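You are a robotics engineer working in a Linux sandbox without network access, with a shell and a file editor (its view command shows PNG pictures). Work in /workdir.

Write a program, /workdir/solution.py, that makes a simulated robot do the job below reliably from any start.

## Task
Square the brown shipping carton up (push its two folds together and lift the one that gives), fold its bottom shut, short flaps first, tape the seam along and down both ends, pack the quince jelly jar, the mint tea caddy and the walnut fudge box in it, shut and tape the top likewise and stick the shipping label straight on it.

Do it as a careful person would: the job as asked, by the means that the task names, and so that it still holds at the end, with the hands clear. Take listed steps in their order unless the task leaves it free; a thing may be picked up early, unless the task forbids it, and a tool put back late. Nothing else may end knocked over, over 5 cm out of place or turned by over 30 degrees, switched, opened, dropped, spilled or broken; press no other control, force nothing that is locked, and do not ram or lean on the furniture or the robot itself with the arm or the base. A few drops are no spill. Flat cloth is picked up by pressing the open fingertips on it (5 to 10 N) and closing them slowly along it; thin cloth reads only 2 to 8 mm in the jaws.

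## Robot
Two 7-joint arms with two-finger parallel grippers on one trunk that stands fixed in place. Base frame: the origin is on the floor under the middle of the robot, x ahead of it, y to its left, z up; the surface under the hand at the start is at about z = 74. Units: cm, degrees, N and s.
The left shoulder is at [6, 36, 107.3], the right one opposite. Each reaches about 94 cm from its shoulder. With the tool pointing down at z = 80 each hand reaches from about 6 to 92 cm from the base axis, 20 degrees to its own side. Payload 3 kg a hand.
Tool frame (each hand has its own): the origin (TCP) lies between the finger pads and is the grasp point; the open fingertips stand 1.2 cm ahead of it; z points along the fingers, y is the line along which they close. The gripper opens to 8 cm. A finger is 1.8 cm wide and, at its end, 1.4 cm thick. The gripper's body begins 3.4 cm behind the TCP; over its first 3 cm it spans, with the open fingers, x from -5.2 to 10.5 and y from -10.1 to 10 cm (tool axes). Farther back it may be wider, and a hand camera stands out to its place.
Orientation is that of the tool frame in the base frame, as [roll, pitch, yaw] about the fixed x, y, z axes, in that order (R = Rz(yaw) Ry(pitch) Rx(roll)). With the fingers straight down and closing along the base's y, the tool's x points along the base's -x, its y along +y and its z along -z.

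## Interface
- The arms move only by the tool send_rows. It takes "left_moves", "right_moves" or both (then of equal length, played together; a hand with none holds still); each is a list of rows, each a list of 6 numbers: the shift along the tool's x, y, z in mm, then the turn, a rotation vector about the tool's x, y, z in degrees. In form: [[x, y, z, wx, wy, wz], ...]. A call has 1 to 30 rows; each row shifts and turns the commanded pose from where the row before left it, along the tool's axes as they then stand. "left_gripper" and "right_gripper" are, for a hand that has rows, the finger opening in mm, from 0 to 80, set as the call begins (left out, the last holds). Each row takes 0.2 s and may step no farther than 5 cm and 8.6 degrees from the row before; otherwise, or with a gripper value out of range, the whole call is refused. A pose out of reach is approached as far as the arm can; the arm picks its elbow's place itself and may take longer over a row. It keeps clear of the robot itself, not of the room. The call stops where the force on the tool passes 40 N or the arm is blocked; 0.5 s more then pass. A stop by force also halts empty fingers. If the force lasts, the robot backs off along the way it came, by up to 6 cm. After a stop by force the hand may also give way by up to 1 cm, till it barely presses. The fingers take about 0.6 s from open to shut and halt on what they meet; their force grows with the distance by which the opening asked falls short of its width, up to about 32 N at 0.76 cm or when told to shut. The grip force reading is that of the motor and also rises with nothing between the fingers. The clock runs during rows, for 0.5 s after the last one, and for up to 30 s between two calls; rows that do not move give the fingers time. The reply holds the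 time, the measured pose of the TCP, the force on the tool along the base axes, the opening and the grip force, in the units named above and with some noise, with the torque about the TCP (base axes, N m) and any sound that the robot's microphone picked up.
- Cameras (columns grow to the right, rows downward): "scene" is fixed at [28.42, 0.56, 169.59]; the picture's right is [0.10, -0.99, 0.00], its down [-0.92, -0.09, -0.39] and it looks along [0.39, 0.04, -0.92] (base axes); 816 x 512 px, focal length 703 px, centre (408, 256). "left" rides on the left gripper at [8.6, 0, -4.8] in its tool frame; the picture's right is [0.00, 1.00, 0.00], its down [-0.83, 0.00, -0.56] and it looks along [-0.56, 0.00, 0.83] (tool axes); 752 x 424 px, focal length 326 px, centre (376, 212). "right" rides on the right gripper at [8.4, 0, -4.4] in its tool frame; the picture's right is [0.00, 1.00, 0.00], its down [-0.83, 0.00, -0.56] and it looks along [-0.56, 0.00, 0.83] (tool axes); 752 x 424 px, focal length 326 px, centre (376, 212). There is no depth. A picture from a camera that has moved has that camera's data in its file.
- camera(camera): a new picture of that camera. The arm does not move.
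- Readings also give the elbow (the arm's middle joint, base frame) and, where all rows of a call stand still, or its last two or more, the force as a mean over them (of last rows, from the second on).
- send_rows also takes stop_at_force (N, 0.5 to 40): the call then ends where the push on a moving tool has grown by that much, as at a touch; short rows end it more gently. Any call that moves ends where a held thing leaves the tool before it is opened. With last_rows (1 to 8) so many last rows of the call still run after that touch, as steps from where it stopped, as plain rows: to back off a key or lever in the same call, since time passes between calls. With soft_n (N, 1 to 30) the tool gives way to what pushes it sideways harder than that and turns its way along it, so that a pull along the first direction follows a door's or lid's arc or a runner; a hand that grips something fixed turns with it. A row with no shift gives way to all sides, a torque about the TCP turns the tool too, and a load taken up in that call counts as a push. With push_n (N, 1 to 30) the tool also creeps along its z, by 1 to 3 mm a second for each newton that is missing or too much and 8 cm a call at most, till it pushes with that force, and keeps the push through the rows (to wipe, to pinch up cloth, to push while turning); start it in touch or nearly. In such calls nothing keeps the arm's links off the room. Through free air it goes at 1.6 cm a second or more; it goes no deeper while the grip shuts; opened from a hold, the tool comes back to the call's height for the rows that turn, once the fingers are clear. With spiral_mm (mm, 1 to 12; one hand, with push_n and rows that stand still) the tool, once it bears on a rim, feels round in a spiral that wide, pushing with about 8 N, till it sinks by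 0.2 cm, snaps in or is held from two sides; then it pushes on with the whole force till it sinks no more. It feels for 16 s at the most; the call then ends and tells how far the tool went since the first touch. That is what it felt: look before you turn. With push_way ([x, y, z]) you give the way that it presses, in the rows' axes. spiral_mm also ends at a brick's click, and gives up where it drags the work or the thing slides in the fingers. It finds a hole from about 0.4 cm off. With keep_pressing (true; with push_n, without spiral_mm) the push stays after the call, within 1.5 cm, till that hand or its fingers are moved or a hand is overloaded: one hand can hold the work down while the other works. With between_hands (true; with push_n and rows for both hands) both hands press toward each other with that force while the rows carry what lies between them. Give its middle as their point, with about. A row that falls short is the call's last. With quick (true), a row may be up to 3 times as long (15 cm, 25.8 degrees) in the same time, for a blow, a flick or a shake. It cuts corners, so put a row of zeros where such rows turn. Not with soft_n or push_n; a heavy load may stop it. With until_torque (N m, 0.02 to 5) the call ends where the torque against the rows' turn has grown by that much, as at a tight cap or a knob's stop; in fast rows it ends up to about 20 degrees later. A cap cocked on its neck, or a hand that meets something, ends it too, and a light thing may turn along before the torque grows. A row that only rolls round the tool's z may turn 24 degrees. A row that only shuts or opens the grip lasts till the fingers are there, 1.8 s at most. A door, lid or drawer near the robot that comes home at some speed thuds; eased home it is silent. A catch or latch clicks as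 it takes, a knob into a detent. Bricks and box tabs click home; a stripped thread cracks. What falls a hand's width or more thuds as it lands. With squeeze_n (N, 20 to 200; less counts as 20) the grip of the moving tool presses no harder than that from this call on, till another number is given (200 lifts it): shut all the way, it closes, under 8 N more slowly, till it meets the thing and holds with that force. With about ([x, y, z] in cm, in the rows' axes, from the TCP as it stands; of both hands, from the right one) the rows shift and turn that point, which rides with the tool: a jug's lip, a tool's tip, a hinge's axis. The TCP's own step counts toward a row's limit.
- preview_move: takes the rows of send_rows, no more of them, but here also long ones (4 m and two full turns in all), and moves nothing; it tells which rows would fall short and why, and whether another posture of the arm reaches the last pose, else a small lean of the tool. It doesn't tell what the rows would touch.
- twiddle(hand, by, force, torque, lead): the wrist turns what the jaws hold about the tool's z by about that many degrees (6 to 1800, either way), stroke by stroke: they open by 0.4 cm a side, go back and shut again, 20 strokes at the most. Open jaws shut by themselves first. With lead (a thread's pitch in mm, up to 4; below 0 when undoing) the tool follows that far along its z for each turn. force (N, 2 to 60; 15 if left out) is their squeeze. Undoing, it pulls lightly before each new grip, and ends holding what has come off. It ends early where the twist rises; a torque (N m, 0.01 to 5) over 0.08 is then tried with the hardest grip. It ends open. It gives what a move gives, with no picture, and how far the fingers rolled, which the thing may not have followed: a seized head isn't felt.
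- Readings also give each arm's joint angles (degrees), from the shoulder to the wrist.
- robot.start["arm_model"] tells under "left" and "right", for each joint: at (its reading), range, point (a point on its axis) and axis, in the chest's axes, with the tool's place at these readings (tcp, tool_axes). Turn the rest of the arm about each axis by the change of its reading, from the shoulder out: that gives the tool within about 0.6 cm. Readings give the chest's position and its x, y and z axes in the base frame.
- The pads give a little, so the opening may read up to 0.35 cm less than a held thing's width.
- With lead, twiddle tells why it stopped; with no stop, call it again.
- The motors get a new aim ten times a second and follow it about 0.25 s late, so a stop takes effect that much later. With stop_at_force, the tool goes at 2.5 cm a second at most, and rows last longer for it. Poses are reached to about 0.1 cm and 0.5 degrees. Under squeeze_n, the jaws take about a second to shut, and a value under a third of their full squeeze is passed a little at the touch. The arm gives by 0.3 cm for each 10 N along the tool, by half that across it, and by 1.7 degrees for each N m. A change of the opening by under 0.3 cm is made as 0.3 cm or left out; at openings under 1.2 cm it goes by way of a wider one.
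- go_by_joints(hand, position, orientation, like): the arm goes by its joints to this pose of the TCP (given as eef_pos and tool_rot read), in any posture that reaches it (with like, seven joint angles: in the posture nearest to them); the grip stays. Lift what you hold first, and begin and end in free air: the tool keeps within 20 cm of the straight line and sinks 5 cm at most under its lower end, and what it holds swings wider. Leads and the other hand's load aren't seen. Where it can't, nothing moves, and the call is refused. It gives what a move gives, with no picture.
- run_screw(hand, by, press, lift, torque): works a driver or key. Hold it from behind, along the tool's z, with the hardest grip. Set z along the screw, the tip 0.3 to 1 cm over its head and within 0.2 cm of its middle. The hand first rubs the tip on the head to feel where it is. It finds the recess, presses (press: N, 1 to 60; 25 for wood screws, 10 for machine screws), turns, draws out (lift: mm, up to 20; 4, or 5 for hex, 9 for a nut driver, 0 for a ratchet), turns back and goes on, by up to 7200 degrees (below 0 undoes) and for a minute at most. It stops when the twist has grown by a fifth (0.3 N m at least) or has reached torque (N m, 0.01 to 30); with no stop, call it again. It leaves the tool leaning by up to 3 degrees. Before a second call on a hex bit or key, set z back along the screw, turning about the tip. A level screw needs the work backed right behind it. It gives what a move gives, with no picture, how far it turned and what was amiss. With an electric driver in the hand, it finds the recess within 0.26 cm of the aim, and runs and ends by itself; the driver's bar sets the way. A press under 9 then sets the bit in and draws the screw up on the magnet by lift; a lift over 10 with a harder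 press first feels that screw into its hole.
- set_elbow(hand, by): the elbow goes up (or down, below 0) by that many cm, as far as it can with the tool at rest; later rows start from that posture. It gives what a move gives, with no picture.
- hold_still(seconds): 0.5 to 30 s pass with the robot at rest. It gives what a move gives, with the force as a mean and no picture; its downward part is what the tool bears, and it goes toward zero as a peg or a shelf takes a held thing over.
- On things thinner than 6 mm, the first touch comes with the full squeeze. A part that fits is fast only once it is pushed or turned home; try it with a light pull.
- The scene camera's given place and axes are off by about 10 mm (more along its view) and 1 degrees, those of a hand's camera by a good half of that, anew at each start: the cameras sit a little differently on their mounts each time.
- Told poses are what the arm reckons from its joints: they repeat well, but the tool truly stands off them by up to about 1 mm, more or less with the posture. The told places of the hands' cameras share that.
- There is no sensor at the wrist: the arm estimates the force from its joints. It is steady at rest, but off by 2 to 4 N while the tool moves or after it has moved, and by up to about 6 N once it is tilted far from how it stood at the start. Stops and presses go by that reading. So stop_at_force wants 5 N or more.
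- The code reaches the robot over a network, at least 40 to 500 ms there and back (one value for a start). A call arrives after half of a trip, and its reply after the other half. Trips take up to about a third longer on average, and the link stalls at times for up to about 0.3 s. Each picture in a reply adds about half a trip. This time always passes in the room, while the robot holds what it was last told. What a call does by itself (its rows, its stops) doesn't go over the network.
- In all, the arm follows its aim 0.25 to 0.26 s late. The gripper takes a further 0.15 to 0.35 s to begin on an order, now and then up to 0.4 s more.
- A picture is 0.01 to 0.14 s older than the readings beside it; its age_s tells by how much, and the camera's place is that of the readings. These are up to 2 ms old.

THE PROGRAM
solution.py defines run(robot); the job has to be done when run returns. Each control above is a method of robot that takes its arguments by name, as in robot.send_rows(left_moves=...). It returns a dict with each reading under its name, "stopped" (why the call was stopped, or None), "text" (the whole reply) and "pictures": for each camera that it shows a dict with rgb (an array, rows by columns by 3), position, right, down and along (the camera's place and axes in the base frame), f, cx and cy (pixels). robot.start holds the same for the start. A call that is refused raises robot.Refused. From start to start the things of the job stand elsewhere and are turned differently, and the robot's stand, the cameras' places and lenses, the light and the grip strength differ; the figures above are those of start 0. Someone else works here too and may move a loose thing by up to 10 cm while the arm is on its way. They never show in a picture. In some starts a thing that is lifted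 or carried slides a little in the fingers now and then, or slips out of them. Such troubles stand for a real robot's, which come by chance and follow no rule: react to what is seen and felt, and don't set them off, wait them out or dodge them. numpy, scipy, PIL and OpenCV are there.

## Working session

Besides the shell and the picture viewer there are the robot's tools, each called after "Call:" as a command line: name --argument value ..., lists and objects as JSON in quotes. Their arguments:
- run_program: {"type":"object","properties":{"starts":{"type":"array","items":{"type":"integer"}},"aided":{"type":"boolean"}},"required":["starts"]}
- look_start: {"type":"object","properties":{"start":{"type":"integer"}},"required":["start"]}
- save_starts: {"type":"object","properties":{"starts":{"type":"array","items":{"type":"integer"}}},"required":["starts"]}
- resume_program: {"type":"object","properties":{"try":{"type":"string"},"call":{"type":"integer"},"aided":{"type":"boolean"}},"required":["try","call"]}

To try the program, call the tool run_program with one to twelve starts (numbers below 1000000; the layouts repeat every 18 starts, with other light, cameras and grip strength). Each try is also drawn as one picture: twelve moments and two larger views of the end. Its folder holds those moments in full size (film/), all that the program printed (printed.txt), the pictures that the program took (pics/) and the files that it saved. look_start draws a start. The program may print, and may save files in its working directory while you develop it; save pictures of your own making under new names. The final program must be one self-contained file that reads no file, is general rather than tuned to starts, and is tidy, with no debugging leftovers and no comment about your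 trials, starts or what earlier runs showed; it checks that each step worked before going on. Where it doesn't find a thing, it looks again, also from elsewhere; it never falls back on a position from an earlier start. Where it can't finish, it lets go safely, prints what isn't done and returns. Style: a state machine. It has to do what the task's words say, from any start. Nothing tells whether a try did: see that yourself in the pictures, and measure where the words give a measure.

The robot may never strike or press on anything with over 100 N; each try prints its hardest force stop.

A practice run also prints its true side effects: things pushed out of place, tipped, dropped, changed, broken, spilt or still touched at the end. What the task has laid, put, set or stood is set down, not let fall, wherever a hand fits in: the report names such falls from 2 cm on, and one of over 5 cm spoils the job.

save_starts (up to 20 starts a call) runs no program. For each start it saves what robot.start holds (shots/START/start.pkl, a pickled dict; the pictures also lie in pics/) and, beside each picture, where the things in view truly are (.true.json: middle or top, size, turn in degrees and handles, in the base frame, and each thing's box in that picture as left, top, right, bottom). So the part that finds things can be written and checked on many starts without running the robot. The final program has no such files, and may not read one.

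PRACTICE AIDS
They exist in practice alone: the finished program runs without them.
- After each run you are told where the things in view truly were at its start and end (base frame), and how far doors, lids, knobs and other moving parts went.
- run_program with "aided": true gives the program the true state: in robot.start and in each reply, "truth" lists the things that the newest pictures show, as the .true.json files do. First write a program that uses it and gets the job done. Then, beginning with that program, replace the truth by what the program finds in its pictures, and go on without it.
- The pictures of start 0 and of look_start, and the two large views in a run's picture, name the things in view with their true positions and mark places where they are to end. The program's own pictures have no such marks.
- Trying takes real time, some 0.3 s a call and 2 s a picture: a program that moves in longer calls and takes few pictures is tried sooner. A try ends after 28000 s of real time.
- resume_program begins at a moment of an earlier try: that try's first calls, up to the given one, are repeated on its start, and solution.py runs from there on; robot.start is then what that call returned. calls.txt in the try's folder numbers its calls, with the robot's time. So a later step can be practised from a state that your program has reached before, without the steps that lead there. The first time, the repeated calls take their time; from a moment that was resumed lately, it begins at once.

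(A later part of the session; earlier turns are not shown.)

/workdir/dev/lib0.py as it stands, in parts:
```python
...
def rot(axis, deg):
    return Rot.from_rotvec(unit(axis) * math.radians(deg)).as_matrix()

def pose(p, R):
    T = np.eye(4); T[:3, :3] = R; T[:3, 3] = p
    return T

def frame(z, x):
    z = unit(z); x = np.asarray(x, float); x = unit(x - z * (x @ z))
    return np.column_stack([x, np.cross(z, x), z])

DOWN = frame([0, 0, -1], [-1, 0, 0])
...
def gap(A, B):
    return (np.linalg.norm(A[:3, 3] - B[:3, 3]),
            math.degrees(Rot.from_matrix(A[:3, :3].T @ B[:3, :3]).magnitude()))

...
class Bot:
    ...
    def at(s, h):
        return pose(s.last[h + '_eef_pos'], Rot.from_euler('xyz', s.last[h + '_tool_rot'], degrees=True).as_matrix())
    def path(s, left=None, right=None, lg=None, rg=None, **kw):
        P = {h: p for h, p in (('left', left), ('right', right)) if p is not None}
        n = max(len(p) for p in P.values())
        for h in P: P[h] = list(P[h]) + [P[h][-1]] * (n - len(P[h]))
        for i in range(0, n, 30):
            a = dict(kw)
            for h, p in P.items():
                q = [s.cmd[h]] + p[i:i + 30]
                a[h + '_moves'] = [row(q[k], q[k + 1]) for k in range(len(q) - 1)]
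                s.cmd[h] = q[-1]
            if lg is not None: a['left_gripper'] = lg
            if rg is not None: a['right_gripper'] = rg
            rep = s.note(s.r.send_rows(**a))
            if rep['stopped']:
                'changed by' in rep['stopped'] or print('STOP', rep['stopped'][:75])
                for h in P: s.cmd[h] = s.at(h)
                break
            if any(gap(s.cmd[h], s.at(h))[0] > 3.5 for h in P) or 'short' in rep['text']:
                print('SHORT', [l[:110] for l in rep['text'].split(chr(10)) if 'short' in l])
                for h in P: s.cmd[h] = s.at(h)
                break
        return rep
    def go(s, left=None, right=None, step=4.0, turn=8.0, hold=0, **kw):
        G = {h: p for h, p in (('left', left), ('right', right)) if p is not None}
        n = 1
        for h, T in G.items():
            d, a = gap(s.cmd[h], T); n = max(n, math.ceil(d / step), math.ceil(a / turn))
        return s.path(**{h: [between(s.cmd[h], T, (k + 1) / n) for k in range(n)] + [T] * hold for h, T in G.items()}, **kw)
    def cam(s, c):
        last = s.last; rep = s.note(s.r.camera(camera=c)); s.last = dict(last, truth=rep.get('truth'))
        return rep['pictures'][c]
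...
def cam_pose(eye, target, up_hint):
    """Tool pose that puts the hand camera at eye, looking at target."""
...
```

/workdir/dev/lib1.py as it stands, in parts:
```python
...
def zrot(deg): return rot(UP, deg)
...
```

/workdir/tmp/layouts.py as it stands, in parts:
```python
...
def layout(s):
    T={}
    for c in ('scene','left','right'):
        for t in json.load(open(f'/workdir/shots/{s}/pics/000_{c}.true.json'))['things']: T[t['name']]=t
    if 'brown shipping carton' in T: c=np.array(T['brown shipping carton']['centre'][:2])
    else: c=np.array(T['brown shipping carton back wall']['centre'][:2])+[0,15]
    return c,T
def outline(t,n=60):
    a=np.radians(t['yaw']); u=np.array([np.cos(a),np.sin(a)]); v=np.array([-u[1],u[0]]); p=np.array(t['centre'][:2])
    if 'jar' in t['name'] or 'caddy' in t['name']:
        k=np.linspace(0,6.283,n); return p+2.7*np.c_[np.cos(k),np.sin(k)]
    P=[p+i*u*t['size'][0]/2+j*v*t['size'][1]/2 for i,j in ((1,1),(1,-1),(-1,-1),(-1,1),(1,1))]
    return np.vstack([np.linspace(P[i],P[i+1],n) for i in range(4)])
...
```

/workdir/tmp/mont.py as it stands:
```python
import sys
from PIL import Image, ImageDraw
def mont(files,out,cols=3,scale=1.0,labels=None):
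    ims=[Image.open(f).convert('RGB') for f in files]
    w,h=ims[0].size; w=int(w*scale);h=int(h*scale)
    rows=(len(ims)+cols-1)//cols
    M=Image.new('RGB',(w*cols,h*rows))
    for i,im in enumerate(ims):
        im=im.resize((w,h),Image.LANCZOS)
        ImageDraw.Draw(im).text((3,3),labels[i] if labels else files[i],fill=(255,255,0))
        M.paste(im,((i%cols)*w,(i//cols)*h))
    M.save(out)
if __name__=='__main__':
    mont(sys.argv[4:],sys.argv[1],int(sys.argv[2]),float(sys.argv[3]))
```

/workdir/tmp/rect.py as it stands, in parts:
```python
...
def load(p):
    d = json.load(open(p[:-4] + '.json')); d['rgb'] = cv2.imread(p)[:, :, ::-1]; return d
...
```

View /workdir/start0/pics/000_scene.png

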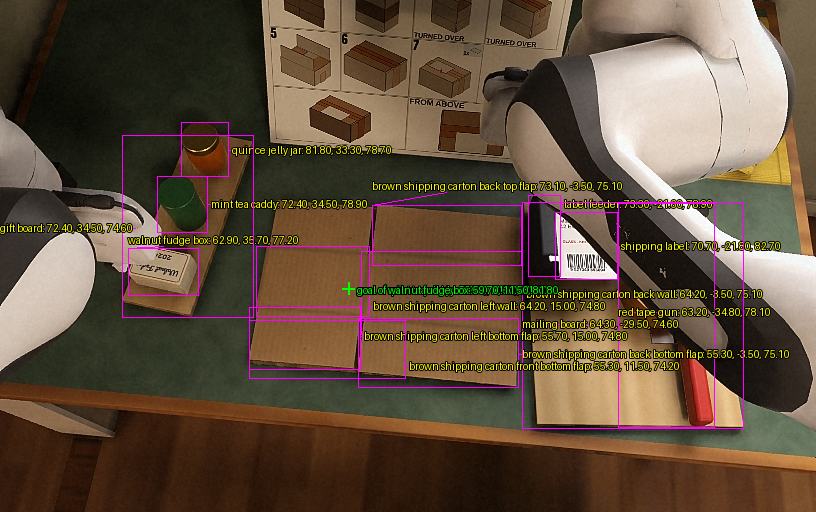

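```bash
cd /workdir && python tmp/mont.py tmp/m.png 4 0.5 $(for s in 0 1 2 3 4 5 6 7 8 9 10 11 12 13 14 15; do echo shots/$s/pics/000_scene.png; done) && cat runs/064_start0/calls.txt | wc -l && ls runs/064_start0 runs/064_start0/pics | head -40; python - <<'E'
import pickle
d=pickle.load(open('/workdir/shots/0/start.pkl','rb'))
print(d.keys()); print(d['text'][:1500]); print(d['arm_model']['left'])
E
```

```text
545
runs/064_start0:
calls.txt
film
film.png
pics
printed.txt
solution.py

runs/064_start0/pics:
591_scene.json
591_scene.png
597_scene.json
597_scene.png
599_scene.json
599_scene.png
601_scene.json
601_scene.png
603_scene.json
603_scene.png
605_left.json
605_left.png
607_left.json
607_left.png
609_left.json
609_left.png
611_left.json
611_left.png
613_left.json
613_left.png
615_left.json
615_left.png
617_left.json
617_left.png
619_left.json
619_left.png
621_left.json
621_left.png
623_left.json
623_left.png
625_scene.json
dict_keys(['stopped', 'text', 't', 'left_eef_pos', 'left_tool_rot', 'left_ft_force', 'left_wrist_torque', 'left_grip_width', 'left_gripper_force', 'left_joint angles', 'left_elbow', 'right_eef_pos', 'right_tool_rot', 'right_ft_force', 'right_wrist_torque', 'right_grip_width', 'right_gripper_force', 'right_joint angles', 'right_elbow', 'chest position', 'chest axes', 'pictures', 'arm_model'])
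t: 0.0
left_eef_pos: [51.9, 32.83, 108.44]
left_tool_rot: [-180.0, 0.0, -179.9]
left_ft_force: [0.0, 0.0, 0.0]
left_wrist_torque: [0.0, 0.0, 0.0]
left_grip_width: 7.99
left_gripper_force: 0.0
left_joint angles: [-1.1, -15.6, 4.7, 133.7, 1.4, 62.0, 2.9]
left_elbow: [5.4, 35.3, 139.91]
right_eef_pos: [66.59, -14.32, 109.27]
right_tool_rot: [-180.0, 0.0, 180.0]
right_ft_force: [0.0, 0.0, 0.0]
right_wrist_torque: [0.0, 0.0, 0.0]
right_grip_width: 7.99
right_gripper_force: 0.2
right_joint angles: [14.7, 16.1, 5.7, 94.0, -1.7, 69.9, 20.8]
right_elbow: [21.9, -31.0, 135.41]
chest position: [-0.01, -0.0, 107.31]
chest axes: [[1.0, 0.0, 0.0], [0.0, 1.0, 0.0], [0.0, 0.0, 1.0]]
{'at': [-1.08, -15.62, 4.71, 133.66, 1.45, 61.97, 2.89], 'range': [[-164.0, 164.0], [-99.0, 99.0], [-164.0, 164.0], [6.0, 174.0], [-164.0, 164.0], [-33.0, 179.0], [-209.0, 119.0]], 'point': [[6.0, 36.0, 0.0], [6.0, 36.0, 0.0], [-2.51, 35.84, 30.43], [5.42, 35.31, 32.65], [43.13, 33.27, 21.85], [43.13, 33.27, 21.85], [51.91, 32.84, 11.14]], 'axis': [[0.0, 0.0, -1.0], [-0.0189, 0.9998, 0.0], [0.2692, 0.0051, -0.9631], [0.0603, 0.9979, 0.0221], [-0.8812, 0.0428, 0.4707], [0.0484, 0.9988, -0.0002], [0.0008, 0.0001, 1.0]], 'slides': [False, False, False, False, False, False, False], 'tcp': [51.9, 32.84, 1.14], 'tool_axes': [[-1.0, -0.002, 0.0008], [-0.002, 1.0, -0.0001], [-0.0008, -0.0001, -1.0]]}
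```

View /workdir/tmp/m.png

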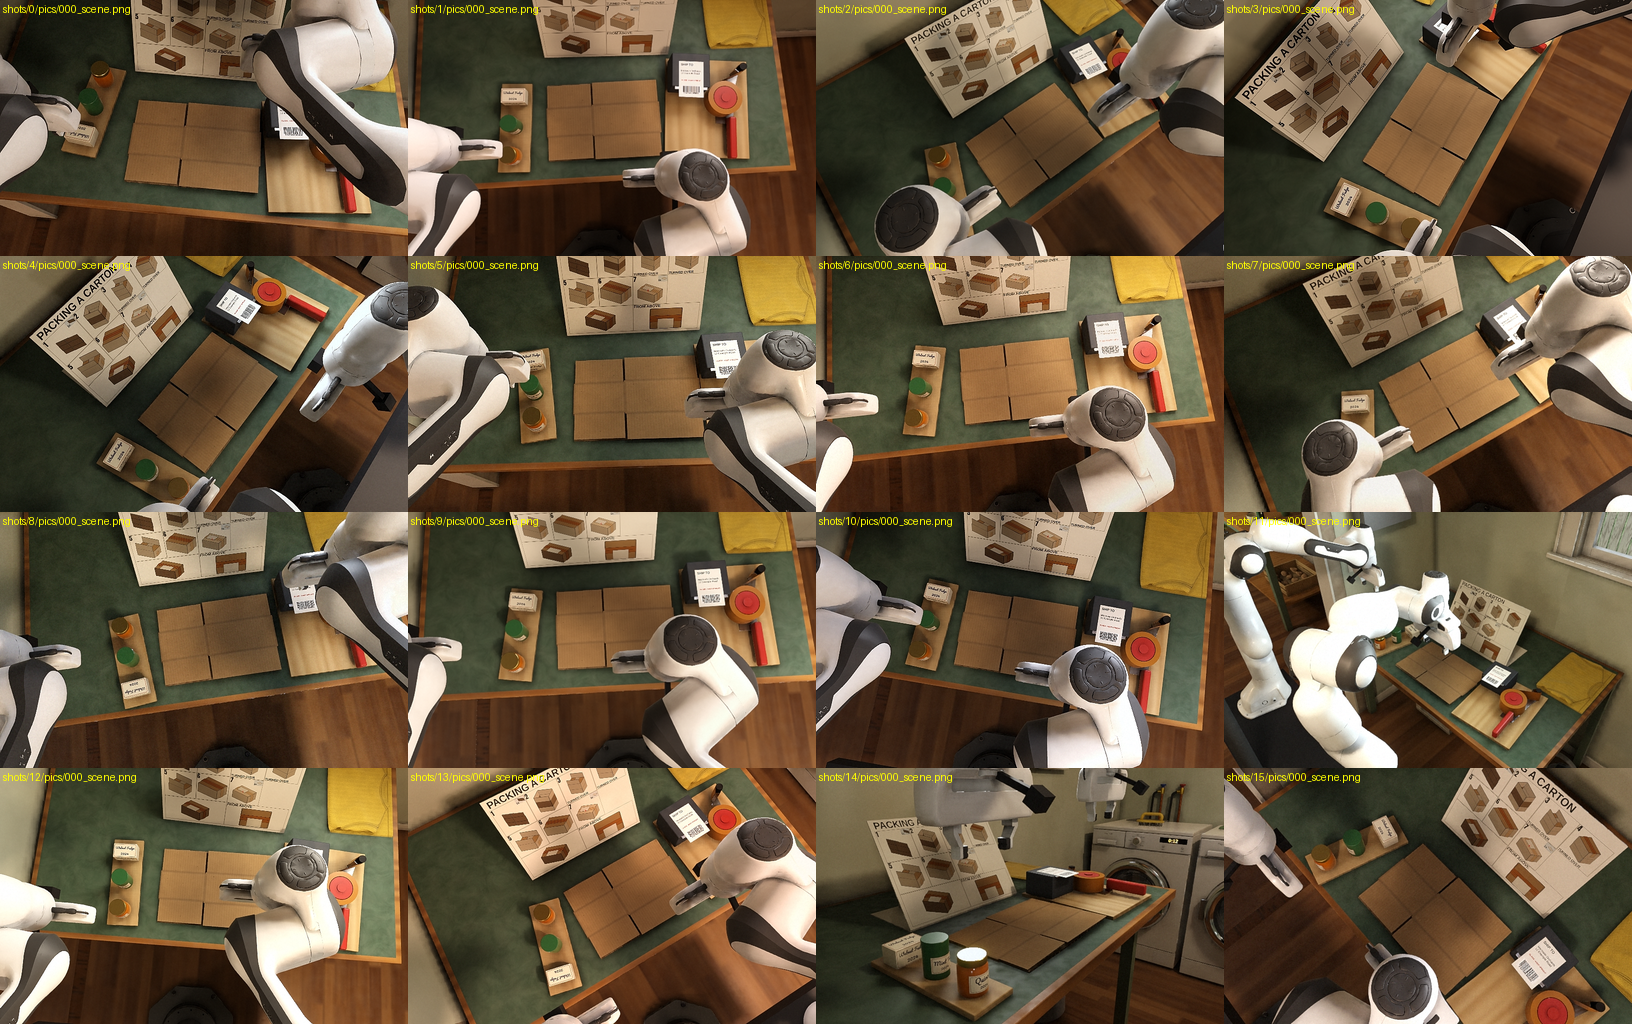

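```bash
cd /workdir && cat > tmp/laymap.py <<'E'
import sys; sys.path.insert(0,'/workdir/tmp')
from layouts import *
import cv2
K=5; W,H=112*K,56*K
M=np.full((H*6,W*3,3),255,np.uint8)
for s in range(18):
    c,T=layout(s); im=np.full((H,W,3),255,np.uint8)
    px=lambda P: np.c_[(45-P[:,1])*K,(34-P[:,0])*K].astype(np.int32)
    for n,t in T.items():
        if 'size' in t and 'centre' in t and 'carton' not in n:
            cv2.polylines(im,[px(outline(t)-c)],True,(0,0,200) if 'board' not in n else (0,150,0),1)
    for dx,col in ((0,(150,100,50)),(-7.3,(200,200,200))):
        cv2.polylines(im,[px(np.array([[-12.6+dx,11.3],[12.6+dx,11.3],[12.6+dx,-26.3],[-12.6+dx,-26.3]]))],True,col,1)
    cv2.line(im,(0,int((34+16)*K)),(W,int((34+16)*K)),(0,0,0))
    cv2.putText(im,f'{s} {c}',(5,15),0,.5,(0,0,0))
    M[(s//3)*H:(s//3+1)*H,(s%3)*W:(s%3+1)*W]=im
cv2.imwrite('tmp/m.png',M)
E
python tmp/laymap.py; python tmp/layouts.py | head -18; grep -h -i "board" runs/0[3-6]*/printed.txt | head
```

```text
0 mail: flat -26.9 fing -27.6 | giftboard flat 18.4 fing 19.4 cyl body None box None fudge 20.2 feeder x 2.8 leaf None
1 mail: flat -26.7 fing -26.8 | giftboard flat 15.9 fing 16.3 cyl body 18.5 box 18.9 fudge None feeder x None leaf None
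2 mail: flat None fing None | giftboard flat 16.8 fing 20.3 cyl body 20.4 box None fudge 22.2 feeder x 5.8 leaf None
3 mail: flat -25.9 fing -26.2 | giftboard flat 14.0 fing 14.4 cyl body 16.8 box 16.8 fudge None feeder x 4.4 leaf None
4 mail: flat None fing None | giftboard flat 12.4 fing 12.9 cyl body 15.6 box 15.6 fudge None feeder x None leaf None
5 mail: flat -26.2 fing -26.5 | giftboard flat 15.7 fing 15.8 cyl body 18.5 box 18.5 fudge None feeder x 3.9 leaf None
6 mail: flat -29.9 fing -29.9 | giftboard flat 16.7 fing 18.4 cyl body 20.1 box 21.9 fudge None feeder x 5.2 leaf None
7 mail: flat None fing None | giftboard flat 16.1 fing 20.1 cyl body 21.2 box 25.2 fudge None feeder x 2.1 leaf None
8 mail: flat -28.2 fing -28.2 | giftboard flat 13.8 fing 14.4 cyl body 17.6 box 18.4 fudge 15.3 feeder x 4.8 leaf None
9 mail: flat None fing None | giftboard flat 16.0 fing 17.3 cyl body 19.2 box 20.5 fudge None feeder x 5.1 leaf None
10 mail: flat None fing None | giftboard flat 14.8 fing 15.2 cyl body 17.4 box 17.9 fudge None feeder x 2.9 leaf None
11 mail: flat -27.2 fing -28.2 | giftboard flat 17.4 fing 19.1 cyl body 20.9 box 22.7 fudge None feeder x 4.5 leaf None
12 mail: flat None fing None | giftboard flat 17.0 fing 17.1 cyl body 19.4 box 19.4 fudge None feeder x 4.1 leaf None
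13 mail: flat -28.7 fing -29.2 | giftboard flat 14.4 fing 16.6 cyl body 18.5 box None fudge 19.2 feeder x 5.9 leaf None
14 mail: flat -26.2 fing -26.4 | giftboard flat 18.2 fing 18.2 cyl body 20.5 box 20.5 fudge None feeder x 5.0 leaf None
15 mail: flat -26.8 fing -26.9 | giftboard flat 15.0 fing 17.2 cyl body 19.6 box 19.9 fudge 16.8 feeder x None leaf None
16 mail: flat -28.2 fing -28.2 | giftboard flat 16.7 fing 19.4 cyl body 21.0 box 23.9 fudge None feeder x 6.4 leaf None
17 mail: flat None fing None | giftboard flat 13.9 fing 15.5 cyl body 17.8 box 18.2 fudge 18.2 feeder x None leaf None
```

View /workdir/tmp/m.png

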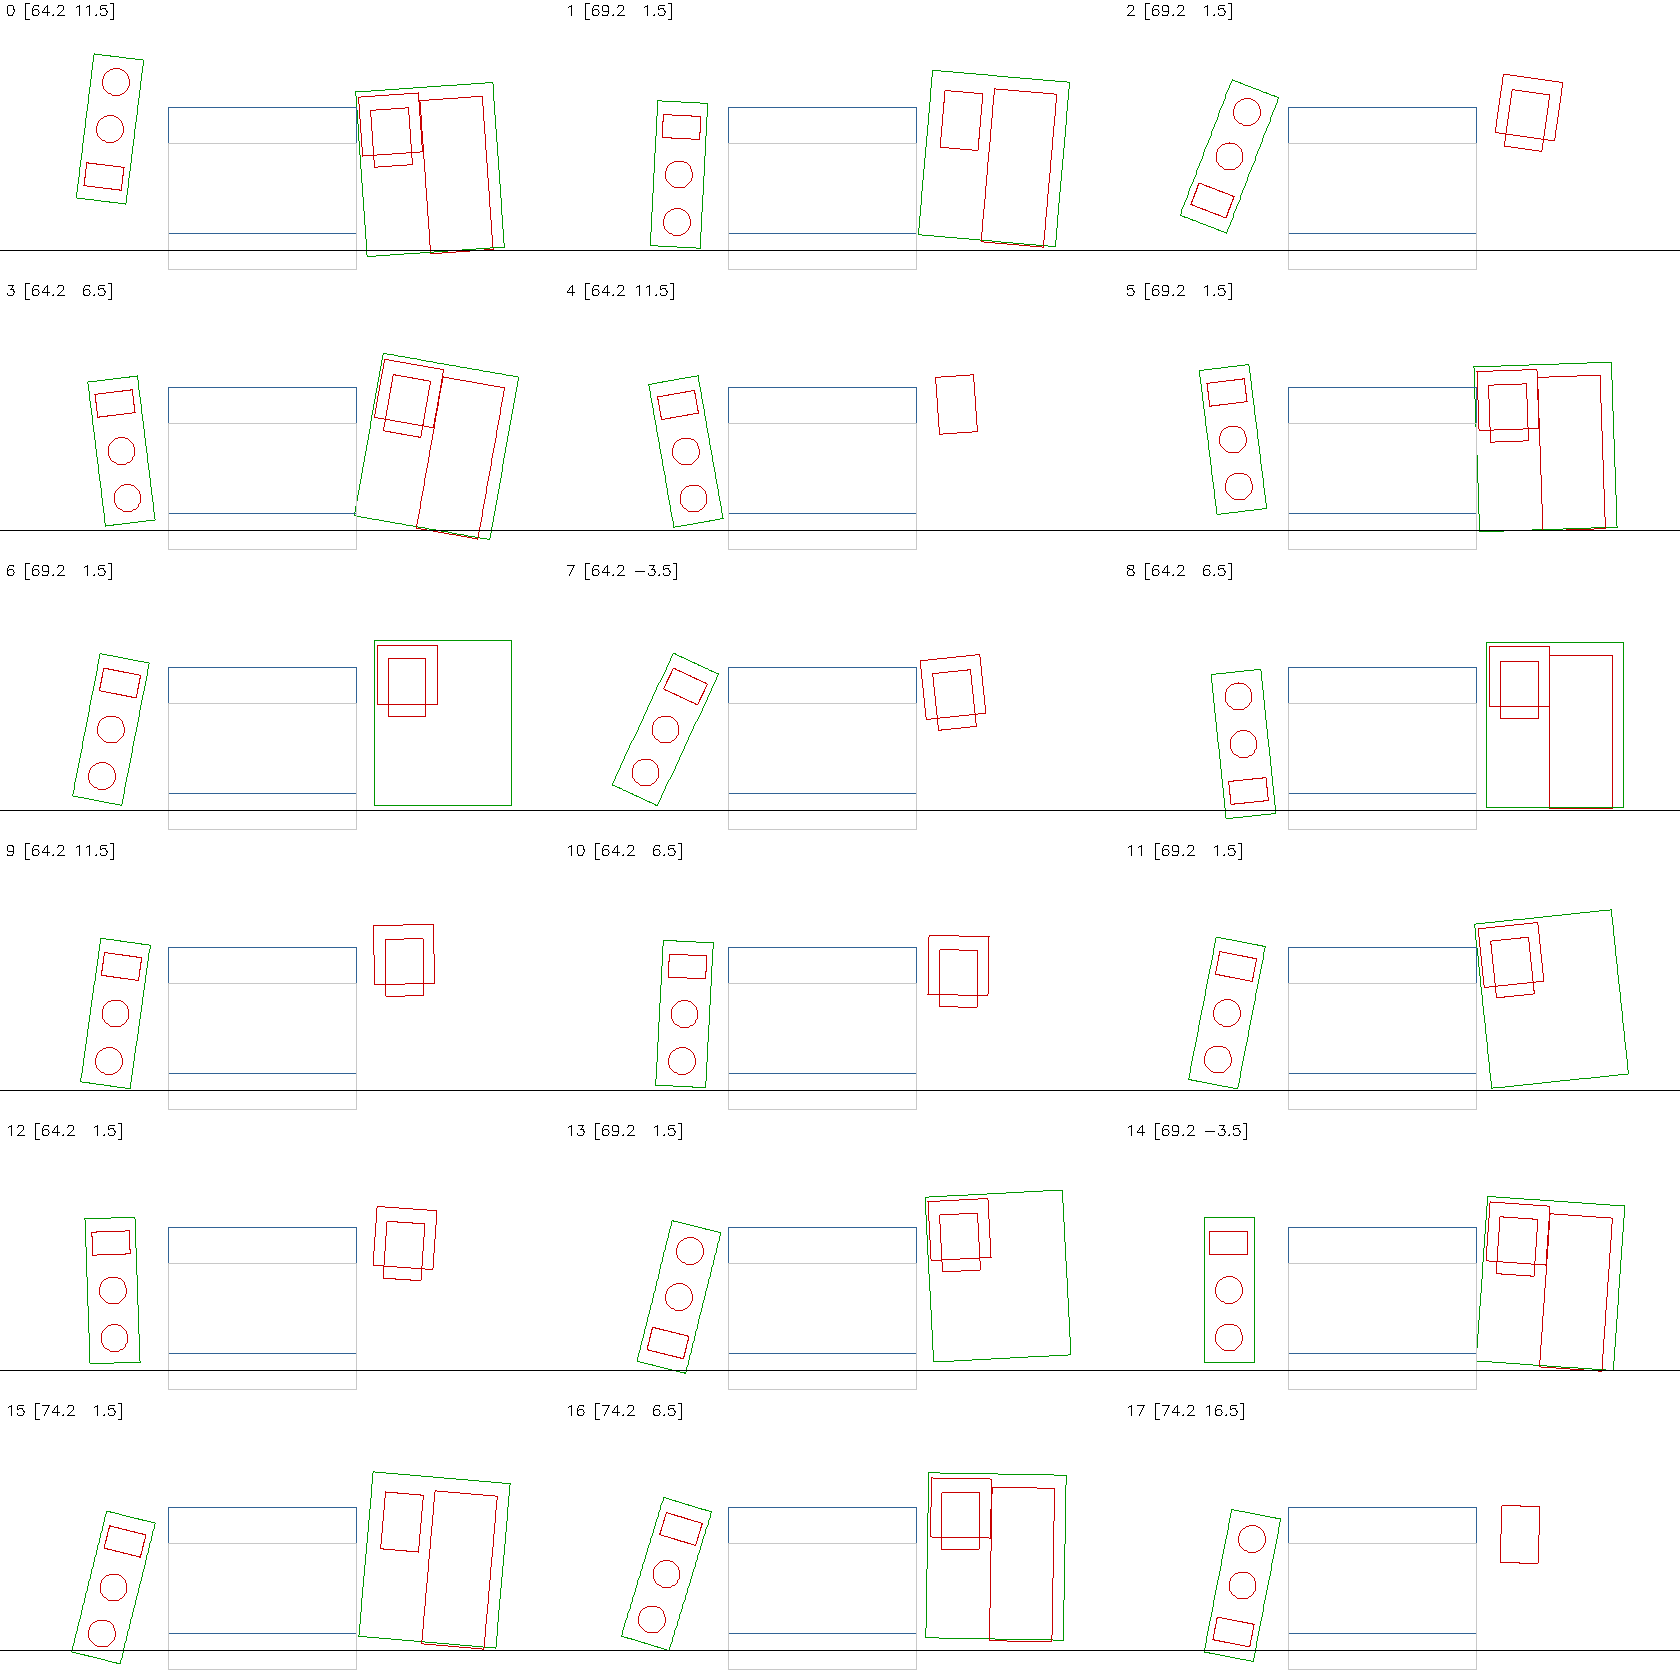

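```bash
cd /workdir && cat > dev/d1.py <<'E'
import pickle
LOG = []
def snap(b, c, tag):
    p = b.cam(c); d = {k: v for k, v in p.items() if k != 'rgb'}
    d['png'] = cv2.imencode('.png', p['rgb'])[1].tobytes(); d['tag'] = tag; d['cam'] = c
    d['tool'] = b.at(c) if c != 'scene' else None; d['truth'] = b.last['truth']; LOG.append(d)
def aim(eye, target, heading):
    return cam_pose(eye, target, [-math.cos(math.radians(heading)), -math.sin(math.radians(heading)), 0])
def sight(eye, target, heading):
    """heading: base direction of the picture's up."""
    return aim(eye, target, heading)
VIEWS = [
    (([44, 26, 122], [74, 12, 74], -10), ([44, -26, 122], [74, -12, 74], 10)),
    (([58, 42, 118], [76, 8, 74], -70), ([58, -42, 118], [76, -8, 74], 70)),
    (([42, 20, 110], [90, 14, 78], 25), ([42, -20, 110], [90, -14, 78], -25)),
    (([58, 24, 118], [68, 18, 74], -25), ([58, -24, 118], [68, -18, 74], 25)),
]
def run(robot):
    b = Bot(robot)
    b.go(**{h: pose([52, s * 30, 114], DOWN) for h, s in (('left', 1), ('right', -1))})
    for i, (l, r) in enumerate(VIEWS):
        b.go(left=sight(*l), right=sight(*r), hold=1); snap(b, 'left', f'cal{i}'); snap(b, 'right', f'cal{i}')
        print(i, *[np.round(gap(b.at(h), b.cmd[h]), 1) for h in ('left', 'right')], end=' ')
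    T = b.truth; gun = T['red tape gun']; a = math.radians(gun['yaw'])
    u = np.array([math.cos(a), math.sin(a), 0]); v = np.array([-u[1], u[0], 0])
    p = np.array(gun['centre']) - 3.1 * u - 1.7 * v; p[2] = 78.2
    along = rot([1, 0, 0], 12) @ zrot(-90) @ DOWN
    top = lambda n, h: np.r_[T[n]['centre'][:2], T[n]['foot_top_z'][1] + h]
    e = top('shipping label', 0) - [5.7, 0, 0]
    b.go(left=pose(top('quince jelly jar', 10), along), right=pose(p + [0, 0, 16], frame([0, 0, -1], -u)), hold=1); snap(b, 'left', 'jar'); snap(b, 'right', 'gun')
    b.go(left=pose(top('mint tea caddy', 10), zrot(-20) @ DOWN), right=pose(e + [0, 0, 14], DOWN), hold=1); snap(b, 'left', 'caddy'); snap(b, 'right', 'label')
    b.go(left=pose(top('walnut fudge box', 12), zrot(T['walnut fudge box']['yaw'] - 90) @ along), hold=1); snap(b, 'left', 'fudge')
    pickle.dump(LOG, open('log.pkl', 'wb')); print(b.last['t'])
E
cat dev/lib0.py dev/lib1.py dev/lib2.py dev/d1.py > solution.py
```

```text
(no output)
```

Call:
run_program --starts '[3,4,17]' --aided true

```text
start 3: the program ran to its end; ended at 23 s after 21 calls; force stops 0; side effects: none; picture: runs/065_start3/film.png
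truly, at the start (base frame, cm): brown shipping carton middle [64.2, 6.5, 74.2], turned -90.0 degrees; quince jelly jar middle [54.6, 26.0, 78.7], turned -83.0 degrees; brown shipping carton inside top [59.7, 6.5, 81.8], turned -90.0 degrees; mint tea caddy middle [64.0, 27.2, 78.9], turned -83.0 degrees; walnut fudge box middle [73.5, 28.5, 77.2], turned -83.0 degrees; shipping label middle [73.0, -29.9, 82.7], turned -100.0 degrees; brown shipping carton back wall middle [64.2, -8.5, 75.1], turned to 178.0 degrees (shut 90.0, open 0.0); brown shipping carton back bottom flap middle [55.3, -8.5, 75.1], turned to 0.0 degrees (shut 90.0, open 0.0); brown shipping carton back top flap middle [73.1, -8.5, 75.1], turned to 0.0 degrees (shut 90.0, open 0.0); label feeder middle [75.5, -30.3, 78.9], turned -100.0 degrees; gift board middle [64.0, 27.2, 74.6], turned -83.0 degrees; brown shipping carton front bottom flap middle [55.3, 6.5, 74.2], turned to 0.0 degrees (shut 90.0, open 0.0); mailing board middle [64.9, -35.8, 74.6], turned -100.0 degrees; brown shipping carton front top flap middle [73.1, 6.5, 74.2], turned to 0.0 degrees (shut 90.0, open 0.0); brown shipping carton left wall middle [64.2, 10.0, 74.8], turned to 2.0 degrees (shut 90.0, open 0.0); red tape gun middle [62.6, -40.6, 78.1], turned -10.0 degrees
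truly, at the end (base frame, cm): brown shipping carton middle [64.2, 6.5, 74.2], turned -90.0 degrees; quince jelly jar middle [54.6, 26.0, 78.7], turned -83.0 degrees; brown shipping carton inside top [59.7, 6.5, 81.8], turned -90.0 degrees; mint tea caddy middle [64.0, 27.2, 78.9], turned -83.0 degrees; walnut fudge box middle [73.5, 28.5, 77.2], turned -83.0 degrees; shipping label middle [73.0, -29.9, 82.7], turned -100.0 degrees; gift board middle [64.0, 27.2, 74.6], turned -83.0 degrees; brown shipping carton left top flap middle [72.7, 10.0, 74.8], turned to 0.0 degrees (shut 90.0, open 0.0); brown shipping carton left wall middle [64.2, 10.0, 74.8], turned to 2.0 degrees (shut 90.0, open 0.0); brown shipping carton front top flap middle [73.1, 6.5, 74.2], turned to 0.0 degrees (shut 90.0, open 0.0); brown shipping carton left bottom flap middle [55.7, 10.0, 74.8], turned to 0.0 degrees (shut 90.0, open 0.0); red tape gun middle [62.6, -40.6, 78.1], turned -10.0 degrees; label feeder middle [75.5, -30.3, 78.9], turned -100.0 degrees; mailing board middle [64.9, -35.8, 74.6], turned -100.0 degrees; brown shipping carton front bottom flap middle [55.3, 6.5, 74.2], turned to 0.0 degrees (shut 90.0, open 0.0); brown shipping carton right bottom flap middle [55.7, -12.0, 74.4], turned to -0.0 degrees (shut 90.0, open 0.0)
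truly, parts that move: brown shipping carton back wall turns from 90 (shut) to 0 (open) degrees: 178 at the start, 178 to 178 on the way, 178 at the end; brown shipping carton back bottom flap turns from 90 (shut) to 0 (open) degrees: 0 at the start, 0 to 0 on the way, 0 at the end; brown shipping carton back top flap turns from 90 (shut) to 0 (open) degrees: 0 at the start, 0 to 0 on the way, 0 at the end; brown shipping carton front bottom flap turns from 90 (shut) to 0 (open) degrees: 0 at the start, 0 to 0 on the way, 0 at the end; brown shipping carton front top flap turns from 90 (shut) to 0 (open) degrees: 0 at the start, 0 to 0 on the way, 0 at the end; brown shipping carton left wall turns from 90 (shut) to 0 (open) degrees: 2 at the start, 2 to 2 on the way, 2 at the end; brown shipping carton left bottom flap turns from 90 (shut) to 0 (open) degrees: 0 at the start, 0 to 0 on the way, 0 at the end; brown shipping carton right bottom flap turns from 90 (shut) to 0 (open) degrees: -0 at the start, -0 to -0 on the way, -0 at the end
0 [0.1 0.3] [0.  0.4] STOP stopped in row 9 (left hand): the arm was blocked (hand on something outsid
1 [0. 0.] [0. 0.] SHORT ['left hand out of reach, approached as far as the arm can: row 7 (row 7: joint 5 at its end (1 is at the should']
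2 [0. 0.] [0. 0.] 3 [0.1 0.4] [0.1 0.2] SHORT ['left hand out of reach, approached as far as the arm can: row 4 (row 4: joint 7 at its end (1 is at the should']
SHORT ['left hand out of reach, approached as far as the arm can: row 1 (row 1: joint 7 at its end (1 is at the should']
23.1

start 4: the program ran to its end; ended at 30 s after 21 calls; force stops 0; side effects: none; picture: runs/065_start4/film.png
truly, at the start (base frame, cm): brown shipping carton middle [64.2, 11.5, 74.2], turned -90.0 degrees; quince jelly jar middle [54.5, 29.8, 78.7], turned -80.0 degrees; brown shipping carton inside top [59.7, 11.5, 81.8], turned -90.0 degrees; mint tea caddy middle [63.9, 31.3, 78.9], turned -80.0 degrees; walnut fudge box middle [73.2, 32.9, 77.2], turned -80.0 degrees; shipping label middle [73.3, -22.8, 82.7], turned -86.0 degrees; brown shipping carton back bottom flap middle [55.3, -3.5, 75.1], turned to 0.0 degrees (shut 90.0, open 0.0); gift board middle [63.9, 31.3, 74.6], turned -80.0 degrees; brown shipping carton front bottom flap middle [55.3, 11.5, 74.2], turned to 0.0 degrees (shut 90.0, open 0.0); brown shipping carton left bottom flap middle [55.7, 15.0, 74.8], turned to 0.0 degrees (shut 90.0, open 0.0); brown shipping carton back wall middle [64.2, -3.5, 75.1], turned to 178.0 degrees (shut 90.0, open 0.0); brown shipping carton left wall middle [64.2, 15.0, 74.8], turned to 2.0 degrees (shut 90.0, open 0.0); brown shipping carton back top flap middle [73.1, -3.5, 75.1], turned to 0.0 degrees (shut 90.0, open 0.0)
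truly, at the end (base frame, cm): brown shipping carton middle [64.2, 11.5, 74.2], turned -90.0 degrees; quince jelly jar middle [54.5, 29.8, 78.7], turned -80.0 degrees; brown shipping carton inside top [59.7, 11.5, 81.8], turned -90.0 degrees; mint tea caddy middle [63.9, 31.3, 78.9], turned -80.0 degrees; walnut fudge box middle [73.2, 32.9, 77.2], turned -80.0 degrees; shipping label middle [73.3, -22.8, 82.7], turned -86.0 degrees; gift board middle [63.9, 31.3, 74.6], turned -80.0 degrees; brown shipping carton left top flap middle [72.7, 15.0, 74.8], turned to 0.0 degrees (shut 90.0, open 0.0); brown shipping carton left wall middle [64.2, 15.0, 74.8], turned to 2.0 degrees (shut 90.0, open 0.0); brown shipping carton front top flap middle [73.1, 11.5, 74.2], turned to 0.0 degrees (shut 90.0, open 0.0); brown shipping carton left bottom flap middle [55.7, 15.0, 74.8], turned to 0.0 degrees (shut 90.0, open 0.0); red tape gun middle [65.8, -35.7, 78.1], turned 4.0 degrees; mailing board middle [66.9, -30.5, 74.6], turned -86.0 degrees; brown shipping carton front bottom flap middle [55.3, 11.5, 74.2], turned to 0.0 degrees (shut 90.0, open 0.0); label feeder middle [75.9, -22.6, 78.9], turned -86.0 degrees; brown shipping carton right bottom flap middle [55.7, -7.0, 74.4], turned to -0.0 degrees (shut 90.0, open 0.0)
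truly, parts that move: brown shipping carton back bottom flap turns from 90 (shut) to 0 (open) degrees: 0 at the start, 0 to 0 on the way, 0 at the end; brown shipping carton front bottom flap turns from 90 (shut) to 0 (open) degrees: 0 at the start, 0 to 0 on the way, 0 at the end; brown shipping carton left bottom flap turns from 90 (shut) to 0 (open) degrees: 0 at the start, 0 to 0 on the way, 0 at the end; brown shipping carton back wall turns from 90 (shut) to 0 (open) degrees: 178 at the start, 178 to 178 on the way, 178 at the end; brown shipping carton left wall turns from 90 (shut) to 0 (open) degrees: 2 at the start, 2 to 2 on the way, 2 at the end; brown shipping carton back top flap turns from 90 (shut) to 0 (open) degrees: 0 at the start, 0 to 0 on the way, 0 at the end; brown shipping carton right bottom flap turns from 90 (shut) to 0 (open) degrees: -0 at the start, -0 to -0 on the way, -0 at the end; brown shipping carton left top flap turns from 90 (shut) to 0 (open) degrees: 0 at the start, 0 to 0 on the way, 0 at the end
0 [0.  0.3] [0.  0.1] 1 [0.1 0.5] [0.1 0.3] SHORT ['left hand out of reach, approached as far as the arm can: row 8 (row 8: joint 5 at its end (1 is at the should', 'right hand out of reach, approached as far as the arm can: row 8 (row 8: joint 5 at its end (1 is at the shoul']
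2 [0. 0.] [0. 0.] 3 [0.1 0.6] [0.1 0.5] SHORT ['left hand out of reach, approached as far as the arm can: row 4 (row 4: joint 7 at its end (1 is at the should']
SHORT ['left hand out of reach, approached as far as the arm can: row 1 (row 1: joint 7 at its end (1 is at the should']
29.5

start 17: the program ran to its end; ended at 25 s after 21 calls; force stops 0; side effects: none; picture: runs/065_start17/film.png
truly, at the start (base frame, cm): brown shipping carton middle [74.2, 16.5, 74.2], turned -90.0 degrees; quince jelly jar middle [80.4, 35.1, 78.7], turned 79.0 degrees; brown shipping carton inside top [69.7, 16.5, 81.8], turned -90.0 degrees; mint tea caddy middle [71.1, 37.0, 78.9], turned 79.0 degrees; walnut fudge box middle [61.8, 38.8, 77.2], turned 79.0 degrees; shipping label middle [81.3, -18.5, 82.7], turned -92.0 degrees; brown shipping carton back bottom flap middle [65.3, 1.5, 75.1], turned to 0.0 degrees (shut 90.0, open 0.0); brown shipping carton right bottom flap middle [65.7, -2.0, 74.4], turned to -0.0 degrees (shut 90.0, open 0.0); gift board middle [71.1, 37.0, 74.6], turned 79.0 degrees; brown shipping carton left bottom flap middle [65.7, 20.0, 74.8], turned to 0.0 degrees (shut 90.0, open 0.0); brown shipping carton front bottom flap middle [65.3, 16.5, 74.2], turned to 0.0 degrees (shut 90.0, open 0.0)
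truly, at the end (base frame, cm): quince jelly jar middle [80.4, 35.1, 78.7], turned 79.0 degrees; brown shipping carton inside top [69.7, 16.5, 81.8], turned -90.0 degrees; mint tea caddy middle [71.1, 37.0, 78.9], turned 79.0 degrees; walnut fudge box middle [61.8, 38.8, 77.2], turned 79.0 degrees; shipping label middle [81.3, -18.5, 82.7], turned -92.0 degrees; red tape gun middle [72.3, -30.5, 78.1], turned -2.0 degrees; brown shipping carton left bottom flap middle [65.7, 20.0, 74.8], turned to 0.0 degrees (shut 90.0, open 0.0); brown shipping carton front bottom flap middle [65.3, 16.5, 74.2], turned to 0.0 degrees (shut 90.0, open 0.0); mailing board middle [74.0, -25.4, 74.6], turned -92.0 degrees; gift board middle [71.1, 37.0, 74.6], turned 79.0 degrees; brown shipping carton left wall middle [74.2, 20.0, 74.8], turned to 2.0 degrees (shut 90.0, open 0.0); label feeder middle [83.9, -18.6, 78.9], turned -92.0 degrees; brown shipping carton left top flap middle [82.7, 20.0, 74.8], turned to 0.0 degrees (shut 90.0, open 0.0); brown shipping carton right bottom flap middle [65.7, -2.0, 74.4], turned to -0.0 degrees (shut 90.0, open 0.0); brown shipping carton back bottom flap middle [65.3, 1.5, 75.1], turned to 0.0 degrees (shut 90.0, open 0.0); brown shipping carton front top flap middle [83.1, 16.5, 74.2], turned to 0.0 degrees (shut 90.0, open 0.0)
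truly, parts that move: brown shipping carton back bottom flap turns from 90 (shut) to 0 (open) degrees: 0 at the start, 0 to 0 on the way, 0 at the end; brown shipping carton right bottom flap turns from 90 (shut) to 0 (open) degrees: -0 at the start, -0 to -0 on the way, -0 at the end; brown shipping carton left bottom flap turns from 90 (shut) to 0 (open) degrees: 0 at the start, 0 to 0 on the way, 0 at the end; brown shipping carton front bottom flap turns from 90 (shut) to 0 (open) degrees: 0 at the start, 0 to 0 on the way, 0 at the end; brown shipping carton left wall turns from 90 (shut) to 0 (open) degrees: 2 at the start, 2 to 2 on the way, 2 at the end; brown shipping carton left top flap turns from 90 (shut) to 0 (open) degrees: 0 at the start, 0 to 0 on the way, 0 at the end; brown shipping carton front top flap turns from 90 (shut) to 0 (open) degrees: 0 at the start, 0 to 0 on the way, 0 at the end
0 [0.1 0.2] [0.  0.2] 1 [0.1 0.3] [0.  0.3] SHORT ['left hand out of reach, approached as far as the arm can: row 8 (row 8: joint 5 at its end (1 is at the should', 'right hand out of reach, approached as far as the arm can: row 8 (row 8: joint 5 at its end (1 is at the shoul']
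2 [0. 0.] [0. 0.] 3 [0.1 0.3] [0.1 0.4] SHORT ['left hand out of reach, approached as far as the arm can: row 3 (row 3: joint 7 at its end (1 is at the should']
SHORT ['left hand out of reach, approached as far as the arm can: row 2 (row 2: joint 7 at its end (1 is at the should']
SHORT ['left hand out of reach, approached as far as the arm can: row 1 (row 1: joint 7 at its end (1 is at the should']
24.9
```

```bash
cd /workdir; ls -la --time-style=full-iso runs/06[5-9]*/ | head -40
```

```text
runs/065_start17/:
total 7188
drwxr-xr-x  4 agent agent    4096 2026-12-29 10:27:17.943794780 +0000 .
drwxr-xr-x 68 agent agent    4096 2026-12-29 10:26:47.795793509 +0000 ..
-rw-r--r--  1 agent agent     368 1970-01-01 00:00:00.000000000 +0000 calls.txt
drwxr-xr-x  2 agent agent    4096 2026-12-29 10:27:17.931794780 +0000 film
-rw-r--r--  1 agent agent 1311465 1970-01-01 00:00:00.000000000 +0000 film.png
-rw-r--r--  1 agent agent 5992004 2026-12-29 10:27:13.061993493 +0000 log.pkl
drwxr-xr-x  2 agent agent    4096 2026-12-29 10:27:13.026829138 +0000 pics
-rw-r--r--  1 agent agent     687 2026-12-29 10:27:13.061993493 +0000 printed.txt
-rw-r--r--  1 agent agent   25364 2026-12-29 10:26:47.800411234 +0000 solution.py

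runs/065_start3/:
total 7360
drwxr-xr-x  4 agent agent    4096 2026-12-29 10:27:17.039794742 +0000 .
drwxr-xr-x 68 agent agent    4096 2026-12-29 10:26:47.795793509 +0000 ..
-rw-r--r--  1 agent agent     368 1970-01-01 00:00:00.000000000 +0000 calls.txt
drwxr-xr-x  2 agent agent    4096 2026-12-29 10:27:17.031794742 +0000 film
-rw-r--r--  1 agent agent 1377844 1970-01-01 00:00:00.000000000 +0000 film.png
-rw-r--r--  1 agent agent 6101630 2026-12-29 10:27:11.879794524 +0000 log.pkl
drwxr-xr-x  2 agent agent    4096 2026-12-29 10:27:11.847544014 +0000 pics
-rw-r--r--  1 agent agent     529 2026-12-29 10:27:11.879794524 +0000 printed.txt
-rw-r--r--  1 agent agent   25364 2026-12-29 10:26:47.252906083 +0000 solution.py

runs/065_start4/:
total 6804
drwxr-xr-x  4 agent agent    4096 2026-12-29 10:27:22.847794987 +0000 .
drwxr-xr-x 68 agent agent    4096 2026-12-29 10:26:47.795793509 +0000 ..
-rw-r--r--  1 agent agent     368 1970-01-01 00:00:00.000000000 +0000 calls.txt
drwxr-xr-x  2 agent agent    4096 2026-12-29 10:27:22.839794987 +0000 film
-rw-r--r--  1 agent agent 1259828 1970-01-01 00:00:00.000000000 +0000 film.png
-rw-r--r--  1 agent agent 5650154 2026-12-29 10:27:17.775392474 +0000 log.pkl
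drwxr-xr-x  2 agent agent    4096 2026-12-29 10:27:17.747163714 +0000 pics
-rw-r--r--  1 agent agent     566 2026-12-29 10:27:17.775794773 +0000 printed.txt
-rw-r--r--  1 agent agent   25364 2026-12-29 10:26:47.693708898 +0000 solution.py
```

```bash
cd /workdir && cat runs/065_start3/calls.txt; cat runs/065_start3/printed.txt; ls runs/065_start3/film runs/065_start3/pics
```

```text
1 1.8 s send_rows
2 7.2 s send_rows
3 7.4 s camera
4 7.6 s camera
5 10.8 s send_rows
6 10.9 s camera
7 11.1 s camera
8 13.4 s send_rows
9 13.6 s camera
10 13.7 s camera
11 15.9 s send_rows
12 16.1 s camera
13 16.3 s camera
14 18.2 s send_rows
15 18.3 s camera
16 18.5 s camera
17 19.6 s send_rows
18 19.7 s camera
19 19.9 s camera
20 23.1 s send_rows
21 23.2 s camera
0 [0.1 0.3] [0.  0.4] STOP stopped in row 9 (left hand): the arm was blocked (hand on something outsid
1 [0. 0.] [0. 0.] SHORT ['left hand out of reach, approached as far as the arm can: row 7 (row 7: joint 5 at its end (1 is at the should']
2 [0. 0.] [0. 0.] 3 [0.1 0.4] [0.1 0.2] SHORT ['left hand out of reach, approached as far as the arm can: row 4 (row 4: joint 7 at its end (1 is at the should']
SHORT ['left hand out of reach, approached as far as the arm can: row 1 (row 1: joint 7 at its end (1 is at the should']
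23.1
runs/065_start3/film:
00_0s.png
01_0s.png
02_7s.png
03_7s.png
04_7s.png
05_13s.png
06_13s.png
07_18s.png
08_18s.png
09_18s.png
10_23s.png
11_23s.png

runs/065_start3/pics:
000_left.json
000_left.png
000_right.json
000_right.png
000_scene.json
000_scene.png
004_left.json
004_left.png
005_right.json
005_right.png
007_left.json
007_left.png
008_right.json
008_right.png
011_left.json
011_left.png
012_right.json
012_right.png
014_left.json
014_left.png
015_right.json
015_right.png
017_left.json
017_left.png
018_right.json
018_right.png
021_left.json
021_left.png
022_right.json
022_right.png
024_left.json
024_left.png
```

View /workdir/runs/065_start3/film.png

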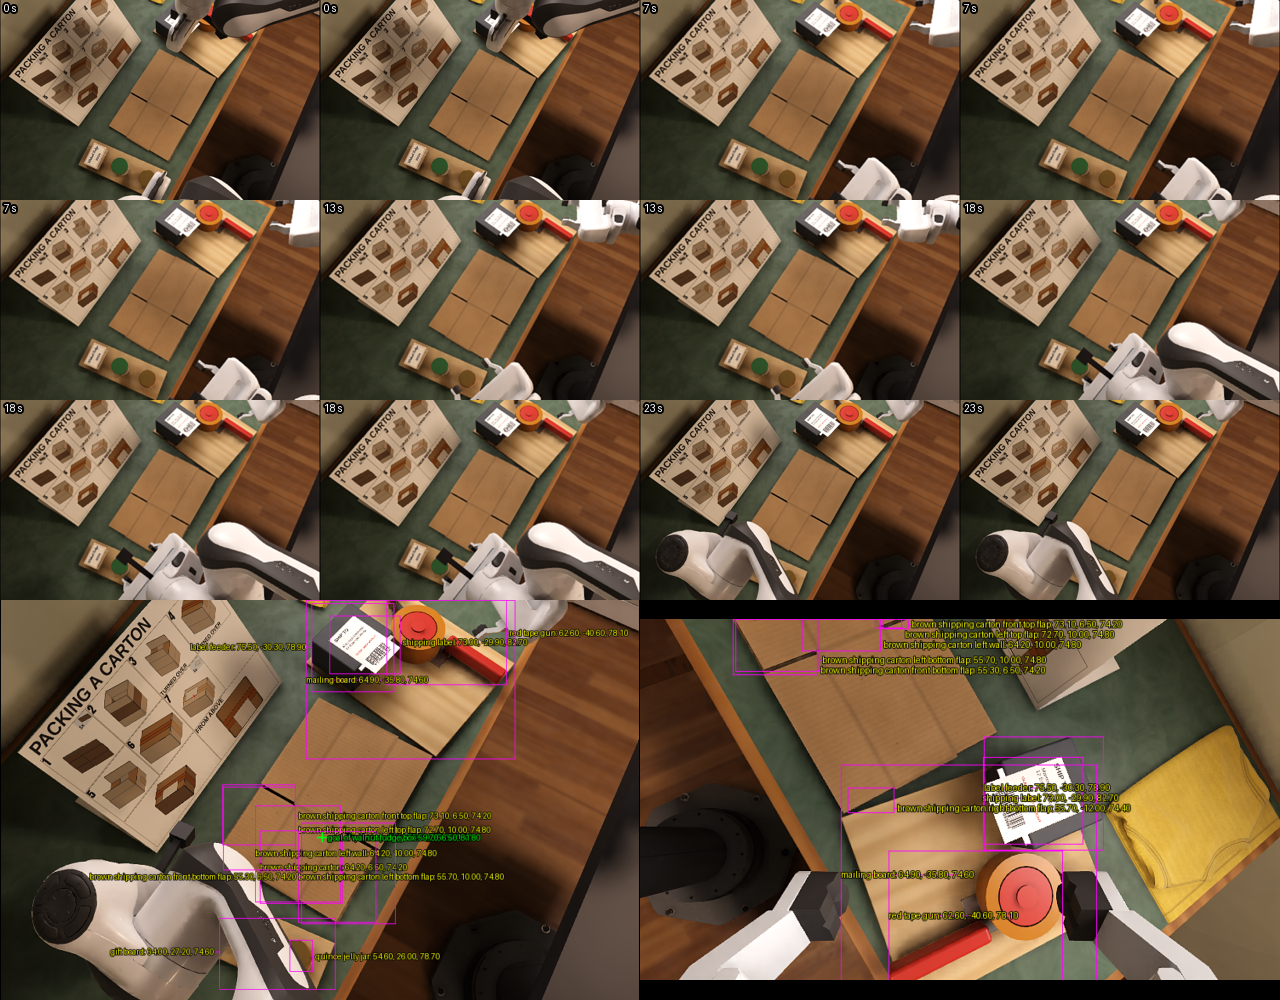

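```bash
cd /workdir && sed -i 's/return cam_pose(eye, target, \[-math.cos(math.radians(heading)), -math.sin(math.radians(heading)), 0\])/return cam_pose(eye, target, [math.cos(math.radians(heading)), math.sin(math.radians(heading)), 1])/' dev/d1.py && sed -i "s/print('STOP', rep\['stopped'\]\[:75\])/print('STOP', rep['stopped'][:175])/" dev/lib0.py && cat dev/lib0.py dev/lib1.py dev/lib2.py dev/d1.py > solution.py && python - <<'E'
exec(open('/workdir/solution.py').read())
for l,r in VIEWS:
    T=sight(*l); print(T[:3,3].round(1), Rot.from_matrix(DOWN.T@T[:3,:3]).as_rotvec(degrees=True).round(0), T[:3,2].round(2))
E
python tmp/mont.py tmp/m.png 3 0.7 runs/065_start3/pics/00[478]_*.png runs/065_start3/pics/011_left.png runs/065_start4/pics/007_left.png runs/065_start17/pics/007_left.png
```

```text
[ 52.   23.2 117.4] [ 6.  1. 16.] [-0.03 -0.1  -0.99]
[ 61.8  33.9 114.5] [ 1. -8. 66.] [ 0.11 -0.08 -0.99]
[ 51.6  20.5 108.7] [ 17. -21.  -9.] [ 0.37 -0.26 -0.89]
[ 63.8  21.  110.8] [-3. 19. 26.] [-0.31  0.13 -0.94]
```

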